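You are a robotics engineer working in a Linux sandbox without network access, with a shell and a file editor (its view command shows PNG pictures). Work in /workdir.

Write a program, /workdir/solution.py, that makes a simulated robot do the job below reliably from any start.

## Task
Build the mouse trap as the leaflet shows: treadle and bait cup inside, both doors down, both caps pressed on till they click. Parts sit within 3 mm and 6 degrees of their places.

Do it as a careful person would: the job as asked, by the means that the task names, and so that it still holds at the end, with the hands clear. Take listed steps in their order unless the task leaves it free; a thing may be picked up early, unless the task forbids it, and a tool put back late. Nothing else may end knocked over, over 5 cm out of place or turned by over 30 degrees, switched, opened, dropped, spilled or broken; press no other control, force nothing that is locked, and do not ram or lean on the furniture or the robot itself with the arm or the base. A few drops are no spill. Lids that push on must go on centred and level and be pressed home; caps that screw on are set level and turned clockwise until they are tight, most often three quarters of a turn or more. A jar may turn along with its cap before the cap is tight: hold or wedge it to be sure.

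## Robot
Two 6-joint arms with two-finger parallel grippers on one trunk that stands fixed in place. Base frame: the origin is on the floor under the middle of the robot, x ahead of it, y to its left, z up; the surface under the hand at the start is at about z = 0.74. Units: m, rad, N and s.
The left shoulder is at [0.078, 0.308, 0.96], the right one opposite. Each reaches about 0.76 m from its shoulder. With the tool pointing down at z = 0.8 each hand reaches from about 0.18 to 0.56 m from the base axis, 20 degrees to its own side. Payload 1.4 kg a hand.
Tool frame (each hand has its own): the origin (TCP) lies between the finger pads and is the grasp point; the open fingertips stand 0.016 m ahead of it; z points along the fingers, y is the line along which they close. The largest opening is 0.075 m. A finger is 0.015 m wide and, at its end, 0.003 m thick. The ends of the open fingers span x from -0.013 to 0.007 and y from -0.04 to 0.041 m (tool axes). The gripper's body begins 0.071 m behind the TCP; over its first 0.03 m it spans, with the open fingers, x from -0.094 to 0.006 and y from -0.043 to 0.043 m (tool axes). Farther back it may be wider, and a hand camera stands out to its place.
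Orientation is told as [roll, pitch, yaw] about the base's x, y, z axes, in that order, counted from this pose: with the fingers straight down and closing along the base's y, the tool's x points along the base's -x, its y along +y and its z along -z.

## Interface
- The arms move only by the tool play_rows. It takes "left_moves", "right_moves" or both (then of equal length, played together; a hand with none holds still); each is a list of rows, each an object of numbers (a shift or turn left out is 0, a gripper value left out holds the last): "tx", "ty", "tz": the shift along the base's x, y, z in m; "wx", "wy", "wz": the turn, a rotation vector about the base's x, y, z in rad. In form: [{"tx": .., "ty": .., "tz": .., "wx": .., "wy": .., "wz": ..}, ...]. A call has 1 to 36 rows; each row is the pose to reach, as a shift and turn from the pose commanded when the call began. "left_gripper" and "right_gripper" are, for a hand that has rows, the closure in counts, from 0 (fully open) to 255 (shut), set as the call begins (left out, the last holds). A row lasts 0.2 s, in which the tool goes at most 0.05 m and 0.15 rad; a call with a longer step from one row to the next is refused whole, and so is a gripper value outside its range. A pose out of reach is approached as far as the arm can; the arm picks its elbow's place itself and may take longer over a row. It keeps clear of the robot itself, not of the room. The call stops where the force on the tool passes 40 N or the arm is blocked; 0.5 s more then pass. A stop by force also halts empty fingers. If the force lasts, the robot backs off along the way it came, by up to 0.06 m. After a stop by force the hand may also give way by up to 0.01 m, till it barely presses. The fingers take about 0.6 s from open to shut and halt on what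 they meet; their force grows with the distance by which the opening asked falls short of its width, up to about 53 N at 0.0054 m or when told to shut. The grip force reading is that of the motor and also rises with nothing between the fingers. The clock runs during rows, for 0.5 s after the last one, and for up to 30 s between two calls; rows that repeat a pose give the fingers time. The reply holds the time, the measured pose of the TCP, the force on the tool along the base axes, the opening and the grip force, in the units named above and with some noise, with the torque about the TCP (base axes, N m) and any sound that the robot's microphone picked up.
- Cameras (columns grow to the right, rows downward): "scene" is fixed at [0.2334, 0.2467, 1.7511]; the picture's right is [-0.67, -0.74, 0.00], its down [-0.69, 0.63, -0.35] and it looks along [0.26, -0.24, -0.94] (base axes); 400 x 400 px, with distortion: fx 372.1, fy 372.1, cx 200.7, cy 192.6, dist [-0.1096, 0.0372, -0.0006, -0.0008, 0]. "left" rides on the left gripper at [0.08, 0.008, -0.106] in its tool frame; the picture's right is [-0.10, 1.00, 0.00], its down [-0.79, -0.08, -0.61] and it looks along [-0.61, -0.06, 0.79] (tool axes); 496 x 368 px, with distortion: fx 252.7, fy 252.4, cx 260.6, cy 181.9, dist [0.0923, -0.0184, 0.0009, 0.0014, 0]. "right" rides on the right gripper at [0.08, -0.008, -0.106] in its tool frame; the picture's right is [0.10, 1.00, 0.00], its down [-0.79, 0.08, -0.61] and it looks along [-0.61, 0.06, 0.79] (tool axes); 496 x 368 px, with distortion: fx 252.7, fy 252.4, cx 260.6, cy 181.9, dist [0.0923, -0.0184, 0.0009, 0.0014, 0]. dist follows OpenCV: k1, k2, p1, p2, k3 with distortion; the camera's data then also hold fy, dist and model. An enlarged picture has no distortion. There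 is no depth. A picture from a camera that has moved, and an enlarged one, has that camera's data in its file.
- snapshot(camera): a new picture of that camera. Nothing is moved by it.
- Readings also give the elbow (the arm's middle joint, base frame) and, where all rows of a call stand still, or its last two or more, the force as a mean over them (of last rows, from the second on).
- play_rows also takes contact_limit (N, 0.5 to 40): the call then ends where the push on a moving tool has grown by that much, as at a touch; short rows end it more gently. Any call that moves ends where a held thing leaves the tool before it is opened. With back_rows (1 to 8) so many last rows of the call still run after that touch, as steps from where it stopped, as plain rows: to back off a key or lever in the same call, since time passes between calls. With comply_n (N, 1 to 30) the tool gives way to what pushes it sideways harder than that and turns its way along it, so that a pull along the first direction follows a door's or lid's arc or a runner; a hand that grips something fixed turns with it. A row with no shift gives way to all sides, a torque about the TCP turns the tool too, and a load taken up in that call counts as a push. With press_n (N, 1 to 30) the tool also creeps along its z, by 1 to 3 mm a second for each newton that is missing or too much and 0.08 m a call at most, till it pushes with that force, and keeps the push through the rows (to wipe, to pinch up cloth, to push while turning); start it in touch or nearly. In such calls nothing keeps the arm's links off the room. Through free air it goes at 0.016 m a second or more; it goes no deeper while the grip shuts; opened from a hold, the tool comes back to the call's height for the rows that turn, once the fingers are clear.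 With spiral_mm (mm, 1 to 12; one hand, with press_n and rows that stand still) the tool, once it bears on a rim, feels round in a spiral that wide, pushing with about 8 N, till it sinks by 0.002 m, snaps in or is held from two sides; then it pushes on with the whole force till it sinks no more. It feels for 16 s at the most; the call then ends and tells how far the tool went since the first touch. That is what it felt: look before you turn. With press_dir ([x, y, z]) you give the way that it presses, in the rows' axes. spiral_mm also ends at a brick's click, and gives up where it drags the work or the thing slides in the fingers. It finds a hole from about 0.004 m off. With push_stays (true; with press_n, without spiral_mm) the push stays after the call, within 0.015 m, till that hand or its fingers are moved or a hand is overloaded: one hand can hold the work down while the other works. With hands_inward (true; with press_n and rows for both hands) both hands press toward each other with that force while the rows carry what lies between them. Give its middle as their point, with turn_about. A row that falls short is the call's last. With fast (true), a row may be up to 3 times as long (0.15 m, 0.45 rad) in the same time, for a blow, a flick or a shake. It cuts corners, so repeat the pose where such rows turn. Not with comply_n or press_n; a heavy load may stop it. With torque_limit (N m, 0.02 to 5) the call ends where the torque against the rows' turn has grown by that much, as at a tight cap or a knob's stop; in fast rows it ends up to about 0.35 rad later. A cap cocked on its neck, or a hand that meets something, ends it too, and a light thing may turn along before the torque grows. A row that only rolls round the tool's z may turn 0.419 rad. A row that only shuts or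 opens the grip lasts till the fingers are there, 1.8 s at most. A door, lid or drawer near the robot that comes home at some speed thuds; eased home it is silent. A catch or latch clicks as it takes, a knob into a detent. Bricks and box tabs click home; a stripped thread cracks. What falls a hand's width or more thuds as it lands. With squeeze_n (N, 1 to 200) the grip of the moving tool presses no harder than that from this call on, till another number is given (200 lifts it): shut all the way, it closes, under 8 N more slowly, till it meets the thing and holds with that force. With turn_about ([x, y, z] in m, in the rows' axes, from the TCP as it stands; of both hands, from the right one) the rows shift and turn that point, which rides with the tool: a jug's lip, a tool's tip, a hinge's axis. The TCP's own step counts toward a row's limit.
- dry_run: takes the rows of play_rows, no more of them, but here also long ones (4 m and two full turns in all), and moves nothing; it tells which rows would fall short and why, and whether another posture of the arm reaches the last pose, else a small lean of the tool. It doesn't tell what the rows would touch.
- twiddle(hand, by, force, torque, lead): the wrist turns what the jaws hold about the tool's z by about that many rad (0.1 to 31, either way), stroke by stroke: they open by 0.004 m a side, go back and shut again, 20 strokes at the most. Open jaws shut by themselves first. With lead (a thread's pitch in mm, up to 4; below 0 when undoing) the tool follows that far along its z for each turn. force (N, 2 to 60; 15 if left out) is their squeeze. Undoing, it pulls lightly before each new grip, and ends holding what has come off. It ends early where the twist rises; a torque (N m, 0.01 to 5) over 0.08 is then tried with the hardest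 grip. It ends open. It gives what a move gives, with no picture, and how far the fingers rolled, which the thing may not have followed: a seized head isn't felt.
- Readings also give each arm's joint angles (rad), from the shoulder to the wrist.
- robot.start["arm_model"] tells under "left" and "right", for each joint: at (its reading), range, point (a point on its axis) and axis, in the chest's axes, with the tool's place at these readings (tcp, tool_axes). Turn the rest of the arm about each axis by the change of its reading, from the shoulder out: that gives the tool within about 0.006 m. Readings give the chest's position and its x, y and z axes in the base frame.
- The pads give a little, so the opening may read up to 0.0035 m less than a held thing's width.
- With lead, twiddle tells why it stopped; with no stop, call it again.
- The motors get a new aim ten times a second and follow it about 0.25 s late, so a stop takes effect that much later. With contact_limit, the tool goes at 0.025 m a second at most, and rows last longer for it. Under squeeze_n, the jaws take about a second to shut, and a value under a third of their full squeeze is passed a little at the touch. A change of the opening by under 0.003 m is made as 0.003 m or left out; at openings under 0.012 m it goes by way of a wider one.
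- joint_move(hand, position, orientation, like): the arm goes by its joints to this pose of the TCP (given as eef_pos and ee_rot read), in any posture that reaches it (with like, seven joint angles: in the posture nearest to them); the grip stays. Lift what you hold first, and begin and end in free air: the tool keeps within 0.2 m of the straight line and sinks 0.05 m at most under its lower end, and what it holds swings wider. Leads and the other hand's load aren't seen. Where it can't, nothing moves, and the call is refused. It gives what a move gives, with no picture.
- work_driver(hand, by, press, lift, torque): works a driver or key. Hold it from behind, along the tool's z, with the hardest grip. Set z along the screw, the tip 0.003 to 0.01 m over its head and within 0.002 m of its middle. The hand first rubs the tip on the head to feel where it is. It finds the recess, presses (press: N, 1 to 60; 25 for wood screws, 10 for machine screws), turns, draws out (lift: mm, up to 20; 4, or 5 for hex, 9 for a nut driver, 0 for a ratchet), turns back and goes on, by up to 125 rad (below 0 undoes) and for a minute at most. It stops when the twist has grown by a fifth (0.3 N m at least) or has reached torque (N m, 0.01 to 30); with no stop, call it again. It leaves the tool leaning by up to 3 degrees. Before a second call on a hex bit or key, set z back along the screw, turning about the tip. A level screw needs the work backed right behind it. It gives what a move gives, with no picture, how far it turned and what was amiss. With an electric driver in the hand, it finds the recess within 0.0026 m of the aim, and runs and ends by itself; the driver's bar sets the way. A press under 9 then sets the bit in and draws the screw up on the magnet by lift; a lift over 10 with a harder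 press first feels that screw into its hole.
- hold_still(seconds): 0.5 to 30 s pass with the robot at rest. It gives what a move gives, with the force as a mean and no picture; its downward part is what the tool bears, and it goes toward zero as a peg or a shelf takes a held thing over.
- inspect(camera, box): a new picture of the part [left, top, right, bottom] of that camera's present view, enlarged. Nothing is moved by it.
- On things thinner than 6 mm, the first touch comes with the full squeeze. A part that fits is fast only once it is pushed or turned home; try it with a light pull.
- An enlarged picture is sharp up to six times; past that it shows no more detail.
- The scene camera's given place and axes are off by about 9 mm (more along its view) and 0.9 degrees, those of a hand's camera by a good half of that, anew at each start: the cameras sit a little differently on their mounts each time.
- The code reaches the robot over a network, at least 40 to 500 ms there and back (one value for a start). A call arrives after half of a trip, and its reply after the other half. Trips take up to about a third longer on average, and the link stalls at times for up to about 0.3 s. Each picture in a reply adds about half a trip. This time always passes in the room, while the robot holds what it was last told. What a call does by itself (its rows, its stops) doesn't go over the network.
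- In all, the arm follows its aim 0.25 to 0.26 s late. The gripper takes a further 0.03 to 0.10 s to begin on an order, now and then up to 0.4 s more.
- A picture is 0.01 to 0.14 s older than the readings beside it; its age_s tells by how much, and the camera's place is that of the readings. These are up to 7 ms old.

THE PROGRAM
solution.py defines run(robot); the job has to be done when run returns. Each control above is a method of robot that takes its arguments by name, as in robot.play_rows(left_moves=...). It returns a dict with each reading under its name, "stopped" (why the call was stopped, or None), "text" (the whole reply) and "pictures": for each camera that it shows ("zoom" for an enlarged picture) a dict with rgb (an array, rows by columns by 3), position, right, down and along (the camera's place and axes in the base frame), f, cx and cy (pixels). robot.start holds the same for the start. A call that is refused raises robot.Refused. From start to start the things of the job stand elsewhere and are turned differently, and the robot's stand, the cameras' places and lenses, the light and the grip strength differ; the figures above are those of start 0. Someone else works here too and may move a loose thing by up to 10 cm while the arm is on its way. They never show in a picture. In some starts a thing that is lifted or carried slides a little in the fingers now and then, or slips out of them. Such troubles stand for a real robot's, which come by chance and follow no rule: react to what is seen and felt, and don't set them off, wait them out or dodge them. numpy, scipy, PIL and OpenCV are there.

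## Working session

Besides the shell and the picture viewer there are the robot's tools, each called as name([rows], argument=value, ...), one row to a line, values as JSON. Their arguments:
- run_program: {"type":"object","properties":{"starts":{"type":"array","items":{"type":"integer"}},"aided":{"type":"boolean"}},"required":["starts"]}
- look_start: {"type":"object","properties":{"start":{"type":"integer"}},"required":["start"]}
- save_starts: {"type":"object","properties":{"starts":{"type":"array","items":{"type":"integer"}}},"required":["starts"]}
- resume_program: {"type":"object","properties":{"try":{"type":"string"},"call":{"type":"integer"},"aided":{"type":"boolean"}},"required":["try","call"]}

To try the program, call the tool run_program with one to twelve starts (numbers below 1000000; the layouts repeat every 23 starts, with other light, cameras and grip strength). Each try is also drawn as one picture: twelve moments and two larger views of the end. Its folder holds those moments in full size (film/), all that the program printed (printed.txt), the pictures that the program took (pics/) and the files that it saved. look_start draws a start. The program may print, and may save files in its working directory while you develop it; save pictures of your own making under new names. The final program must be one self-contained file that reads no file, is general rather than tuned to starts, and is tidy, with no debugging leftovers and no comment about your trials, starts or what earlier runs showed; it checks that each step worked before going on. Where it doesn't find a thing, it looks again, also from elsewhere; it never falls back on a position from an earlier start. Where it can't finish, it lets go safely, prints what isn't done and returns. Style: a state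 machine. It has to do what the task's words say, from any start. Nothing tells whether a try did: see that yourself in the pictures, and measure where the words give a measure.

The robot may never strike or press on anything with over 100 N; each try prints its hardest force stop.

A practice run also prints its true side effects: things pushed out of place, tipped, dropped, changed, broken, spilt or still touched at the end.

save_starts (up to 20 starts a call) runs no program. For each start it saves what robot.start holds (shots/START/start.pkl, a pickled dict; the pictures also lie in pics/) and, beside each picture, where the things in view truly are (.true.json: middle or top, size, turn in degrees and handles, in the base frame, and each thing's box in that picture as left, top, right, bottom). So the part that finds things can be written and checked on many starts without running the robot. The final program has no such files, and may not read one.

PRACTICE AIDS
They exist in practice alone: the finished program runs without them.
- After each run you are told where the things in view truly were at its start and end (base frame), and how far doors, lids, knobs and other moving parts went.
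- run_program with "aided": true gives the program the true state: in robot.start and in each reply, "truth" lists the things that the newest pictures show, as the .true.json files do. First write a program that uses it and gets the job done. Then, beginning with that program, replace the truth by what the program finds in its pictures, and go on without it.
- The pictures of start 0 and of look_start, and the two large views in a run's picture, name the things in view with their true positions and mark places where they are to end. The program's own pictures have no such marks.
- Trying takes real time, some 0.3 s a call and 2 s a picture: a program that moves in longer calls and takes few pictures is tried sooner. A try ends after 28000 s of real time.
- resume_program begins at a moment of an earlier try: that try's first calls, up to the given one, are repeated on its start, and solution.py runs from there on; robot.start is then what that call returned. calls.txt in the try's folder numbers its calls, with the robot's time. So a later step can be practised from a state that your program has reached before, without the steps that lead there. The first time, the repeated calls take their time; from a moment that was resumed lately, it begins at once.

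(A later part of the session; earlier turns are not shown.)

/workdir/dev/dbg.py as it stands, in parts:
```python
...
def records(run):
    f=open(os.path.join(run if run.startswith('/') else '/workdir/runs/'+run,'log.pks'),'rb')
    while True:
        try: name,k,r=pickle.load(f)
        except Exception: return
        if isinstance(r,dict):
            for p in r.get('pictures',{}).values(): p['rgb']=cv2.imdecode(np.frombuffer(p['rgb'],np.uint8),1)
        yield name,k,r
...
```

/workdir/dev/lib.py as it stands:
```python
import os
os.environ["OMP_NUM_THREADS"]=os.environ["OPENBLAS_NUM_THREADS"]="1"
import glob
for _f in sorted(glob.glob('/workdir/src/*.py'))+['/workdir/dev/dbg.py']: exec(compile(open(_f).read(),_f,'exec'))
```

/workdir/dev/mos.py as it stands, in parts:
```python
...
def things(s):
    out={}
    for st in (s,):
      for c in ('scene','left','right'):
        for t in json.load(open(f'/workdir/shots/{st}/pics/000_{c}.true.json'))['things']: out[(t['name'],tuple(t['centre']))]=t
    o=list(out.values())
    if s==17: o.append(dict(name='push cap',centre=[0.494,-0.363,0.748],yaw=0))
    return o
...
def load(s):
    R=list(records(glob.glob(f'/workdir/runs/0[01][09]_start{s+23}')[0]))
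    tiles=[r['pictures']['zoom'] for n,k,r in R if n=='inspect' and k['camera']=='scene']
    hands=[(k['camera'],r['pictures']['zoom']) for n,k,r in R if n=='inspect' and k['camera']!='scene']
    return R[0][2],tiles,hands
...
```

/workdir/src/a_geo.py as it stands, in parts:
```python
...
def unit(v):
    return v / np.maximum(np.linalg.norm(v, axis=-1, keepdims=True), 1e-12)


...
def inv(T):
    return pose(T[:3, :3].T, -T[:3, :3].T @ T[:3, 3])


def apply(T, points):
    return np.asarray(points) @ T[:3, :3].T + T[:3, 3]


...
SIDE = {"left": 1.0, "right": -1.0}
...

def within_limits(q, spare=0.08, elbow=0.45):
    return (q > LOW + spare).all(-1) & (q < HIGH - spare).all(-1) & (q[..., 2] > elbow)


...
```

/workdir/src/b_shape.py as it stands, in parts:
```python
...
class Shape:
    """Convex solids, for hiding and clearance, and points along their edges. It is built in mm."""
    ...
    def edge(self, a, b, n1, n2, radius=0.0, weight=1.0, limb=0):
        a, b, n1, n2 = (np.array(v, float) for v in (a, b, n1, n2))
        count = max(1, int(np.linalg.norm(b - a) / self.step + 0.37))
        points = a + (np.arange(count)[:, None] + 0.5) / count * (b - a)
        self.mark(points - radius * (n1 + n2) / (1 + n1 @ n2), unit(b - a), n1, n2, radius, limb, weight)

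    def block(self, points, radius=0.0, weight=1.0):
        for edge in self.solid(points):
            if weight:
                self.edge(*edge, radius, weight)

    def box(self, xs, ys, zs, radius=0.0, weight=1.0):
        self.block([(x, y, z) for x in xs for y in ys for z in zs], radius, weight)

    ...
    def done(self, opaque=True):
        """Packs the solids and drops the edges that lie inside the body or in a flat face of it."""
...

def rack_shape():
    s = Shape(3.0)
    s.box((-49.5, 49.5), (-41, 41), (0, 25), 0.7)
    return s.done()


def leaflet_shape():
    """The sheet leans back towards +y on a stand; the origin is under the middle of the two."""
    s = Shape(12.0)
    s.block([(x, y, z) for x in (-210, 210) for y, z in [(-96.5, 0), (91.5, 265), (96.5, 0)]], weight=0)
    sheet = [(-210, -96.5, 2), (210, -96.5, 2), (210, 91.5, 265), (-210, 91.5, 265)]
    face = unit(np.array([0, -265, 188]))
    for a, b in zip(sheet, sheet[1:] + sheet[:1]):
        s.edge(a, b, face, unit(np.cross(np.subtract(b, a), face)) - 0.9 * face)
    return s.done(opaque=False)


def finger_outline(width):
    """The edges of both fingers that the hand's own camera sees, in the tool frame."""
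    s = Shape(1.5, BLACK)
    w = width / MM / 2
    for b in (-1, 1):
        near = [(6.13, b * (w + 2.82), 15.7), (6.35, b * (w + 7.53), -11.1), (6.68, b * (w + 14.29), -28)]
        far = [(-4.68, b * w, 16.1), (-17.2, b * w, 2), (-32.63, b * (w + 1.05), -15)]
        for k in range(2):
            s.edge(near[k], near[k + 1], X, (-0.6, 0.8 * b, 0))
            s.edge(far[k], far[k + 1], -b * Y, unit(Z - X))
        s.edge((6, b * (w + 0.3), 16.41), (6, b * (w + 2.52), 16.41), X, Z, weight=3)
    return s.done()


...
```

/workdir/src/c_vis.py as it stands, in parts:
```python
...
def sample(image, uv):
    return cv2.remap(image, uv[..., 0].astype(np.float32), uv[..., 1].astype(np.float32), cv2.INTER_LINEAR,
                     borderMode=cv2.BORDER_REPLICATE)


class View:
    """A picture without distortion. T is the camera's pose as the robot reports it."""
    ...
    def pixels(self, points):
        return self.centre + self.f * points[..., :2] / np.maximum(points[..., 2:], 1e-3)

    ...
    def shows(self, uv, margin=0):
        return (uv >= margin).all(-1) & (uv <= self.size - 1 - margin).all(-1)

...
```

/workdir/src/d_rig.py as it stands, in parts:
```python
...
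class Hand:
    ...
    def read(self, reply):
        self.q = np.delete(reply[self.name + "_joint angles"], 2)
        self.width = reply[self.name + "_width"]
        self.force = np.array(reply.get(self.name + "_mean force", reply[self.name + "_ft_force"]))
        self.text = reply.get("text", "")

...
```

View /workdir/dev/lay.png

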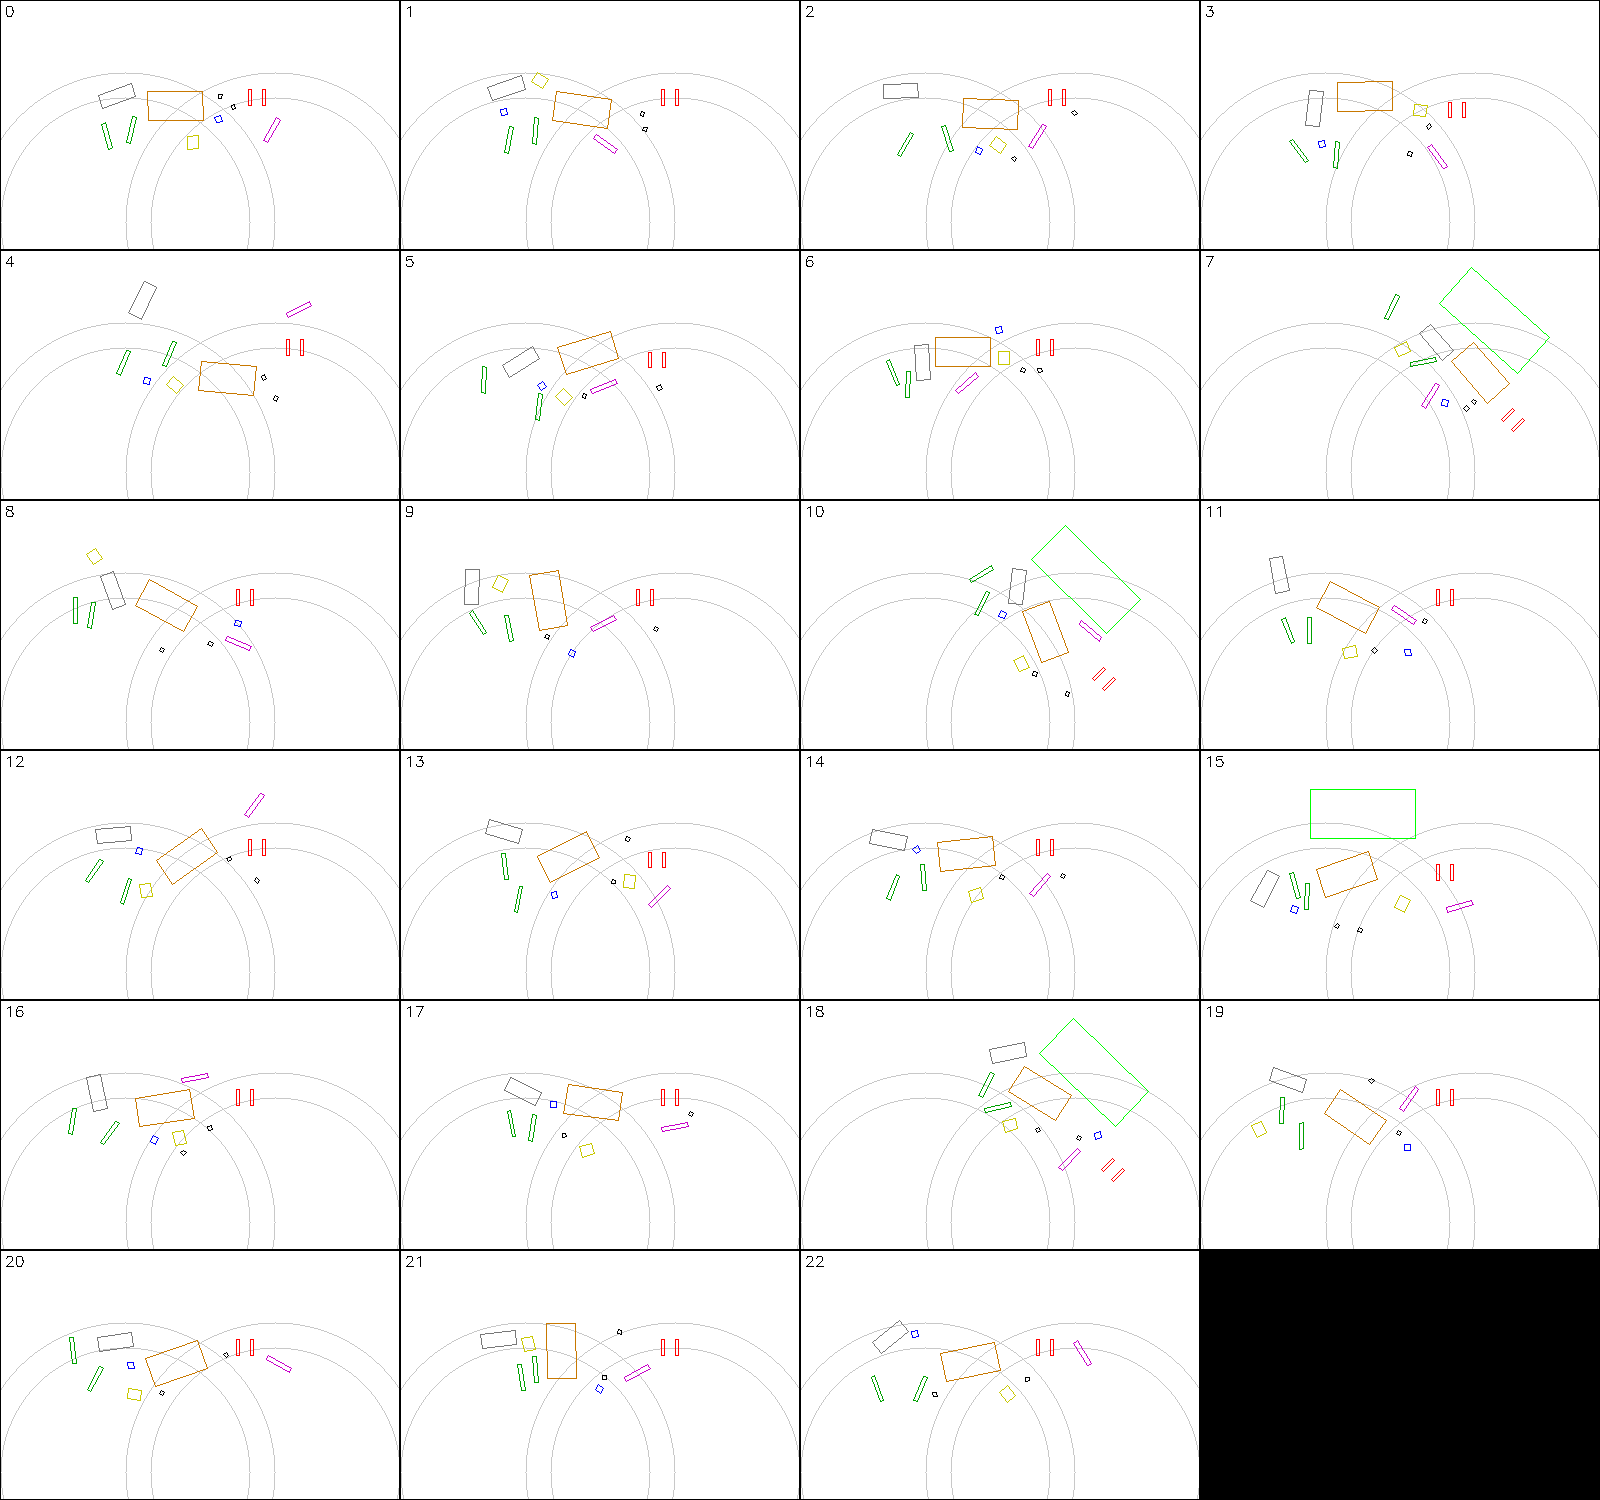

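View /workdir/dev/o2.png

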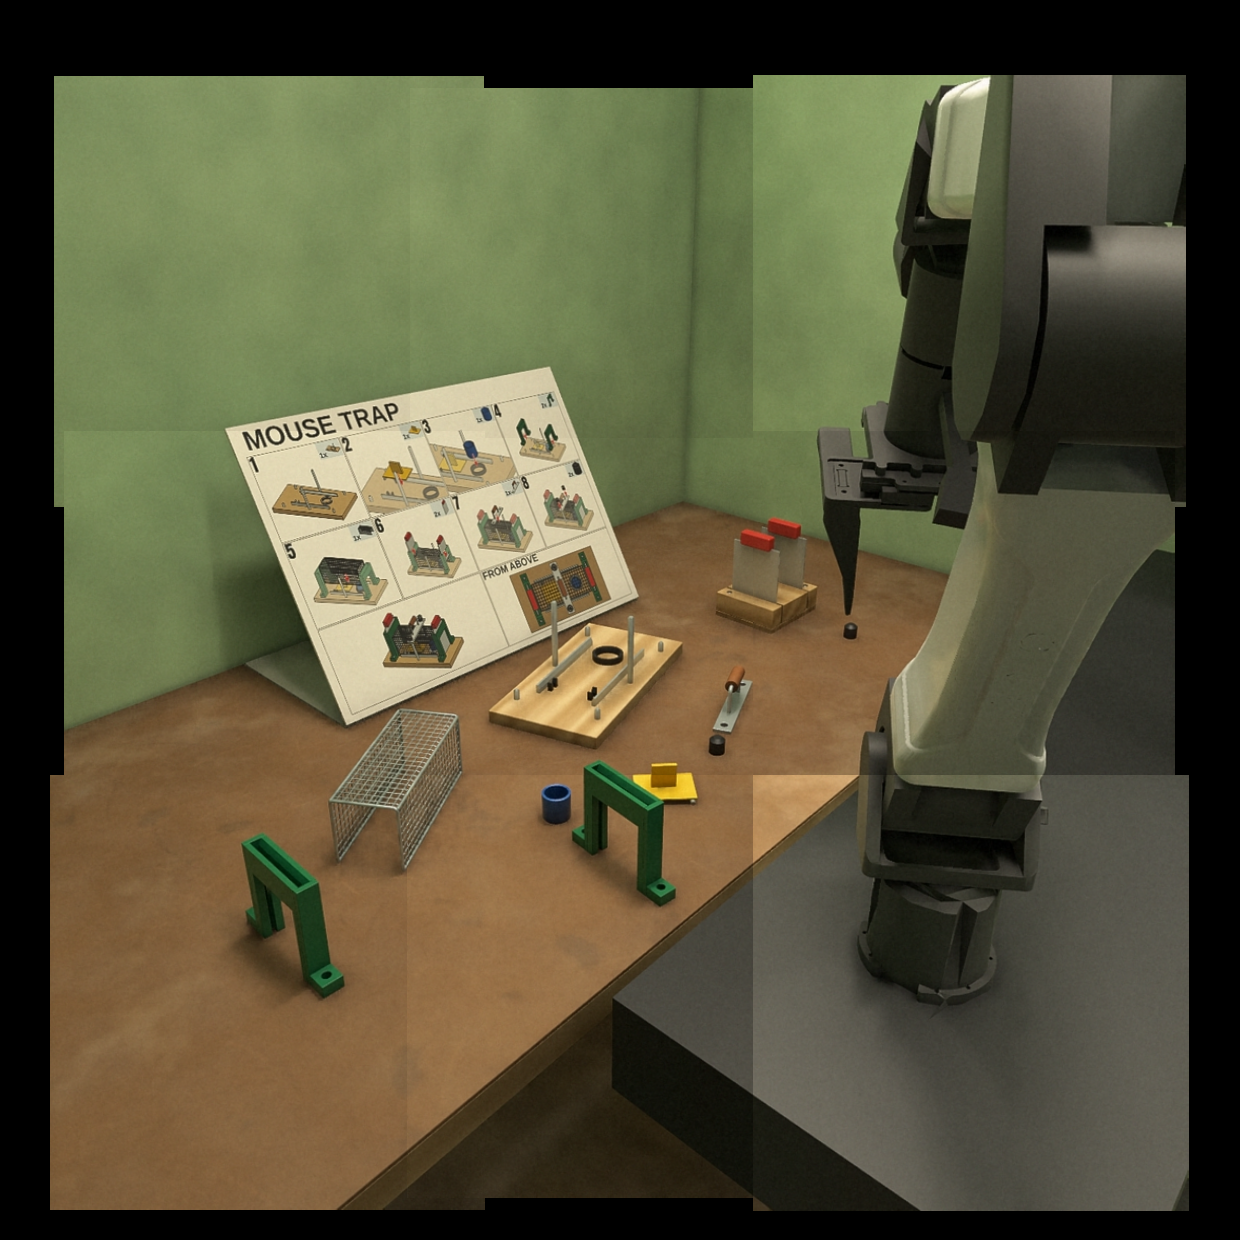

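```bash
cd /workdir; python - <<'E'
import re
s=open('src/b_shape.py').read()
old=s[s.index('def leaflet_shape'):s.index('def finger_outline')]
new='''def leaflet_shape():
    """The sheet leans back towards +y on a stand; the origin is under the middle of the two."""
    s = Shape(12.0)
    sheet = [(-210, -96.5, 2), (210, -96.5, 2), (210, 52, 263), (-210, 52, 263)]
    face = unit(np.array([0, -261, 148.5]))
    s.block([corner - depth * face for corner in sheet for depth in (0, 1)], weight=0)
    s.block([(x, y, z) for x in (-205, 205) for y, z in [(-90, 0), (55, 258), (96.5, 0)]], weight=0)
    for a, b in zip(sheet, sheet[1:] + sheet[:1]):
        s.edge(a, b, face, unit(np.cross(np.subtract(b, a), face)) - 0.9 * face)
    return s.done(opaque=False)


'''
s=s.replace(old,new)
old=s[s.index('def rack_shape'):s.index('def leaflet_shape')]
new='''def rack_shape():
    """The part of the rack that is round one door, in that door's frame."""
    s = Shape()
    s.box((-28, 28), (-44, 44), (-6, 19), weight=0)
    return s.done()


'''
s=s.replace(old,new)
open('src/b_shape.py','w').write(s)
s=open('src/a_geo.py').read()
s=s.replace("spare=0.08, elbow=0.45","spare=0.08, elbow=0.75").replace("DOWN\n\n\n\n","DOWN\n\n\n")
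open('src/a_geo.py','w').write(s)
E
cat > dev/prep.py <<'E'
exec(open('/workdir/dev/mos.py').read().split("if __name__")[0])
out={}
for s in range(23):
    R=list(records(glob.glob(f'/workdir/runs/0[01][09]_start{s+23}')[0]))
    whole=[r['pictures']['scene'] for n,k,r in R if n=='snapshot' and k['camera']=='scene'][0]
    q={};hands=[];qs=None
    for n,k,r in R:
        if 'left_joint angles' in r: q={a:np.delete(r[a+'_joint angles'],2) for a in SIDE}
        if n=='snapshot' and k['camera']=='scene': qs=q
        if n=='inspect' and k['camera']!='scene': hands.append((k['camera'],q,r['pictures']['zoom']))
    pickle.dump(dict(start=R[0][2],whole=whole,tiles=[r['pictures']['zoom'] for n,k,r in R if n=='inspect' and k['camera']=='scene'],q=qs,hands=hands,things=things(s)),open(f'/workdir/dev/sv/{s}.pkl','wb'))
E
mkdir -p dev/sv; python dev/prep.py
cat > dev/t5.py <<'E'
exec(open('/workdir/dev/lib.py').read())
ims=[]
for s in range(23):
    d=pickle.load(open(f'/workdir/dev/sv/{s}.pkl','rb'));v=View(d['whole'])
    g=np.mgrid[-0.2:1.2:0.005,-1.0:1.1:0.005];P=np.dstack([g[0],g[1],g[0]*0+0.74]);C=apply(inv(v.T),P);uv=v.pixels(C)
    im=sample(v.rgb,uv)*(v.shows(uv))[...,None]
    L=np.log(sample(cv2.GaussianBlur(v.rgb.astype(np.float32),(0,0),1),uv)+8)@np.float32([[1,0,1/3],[-1,-1,1/3],[0,1,1/3]])
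    core=(np.hypot(g[0],g[1])<0.7)&(g[0]>0.3)&v.shows(uv);tab=np.median(L[core],0)
    m=((((L-tab)/[0.06,0.07,0.25])**2).sum(2)<8)&v.shows(uv)
    im=np.clip(im[:,:,::-1]*1.3,0,255).astype(np.uint8);im[m&~(cv2.erode(m.astype(np.uint8),np.ones((3,3)))>0)]=(255,0,255)
    ims.append(np.ascontiguousarray(im[::-1,::-1]))
sheet(ims,'/workdir/dev/o.png',4,range(23))
E
python dev/t5.py
```

```text
(no output)
```

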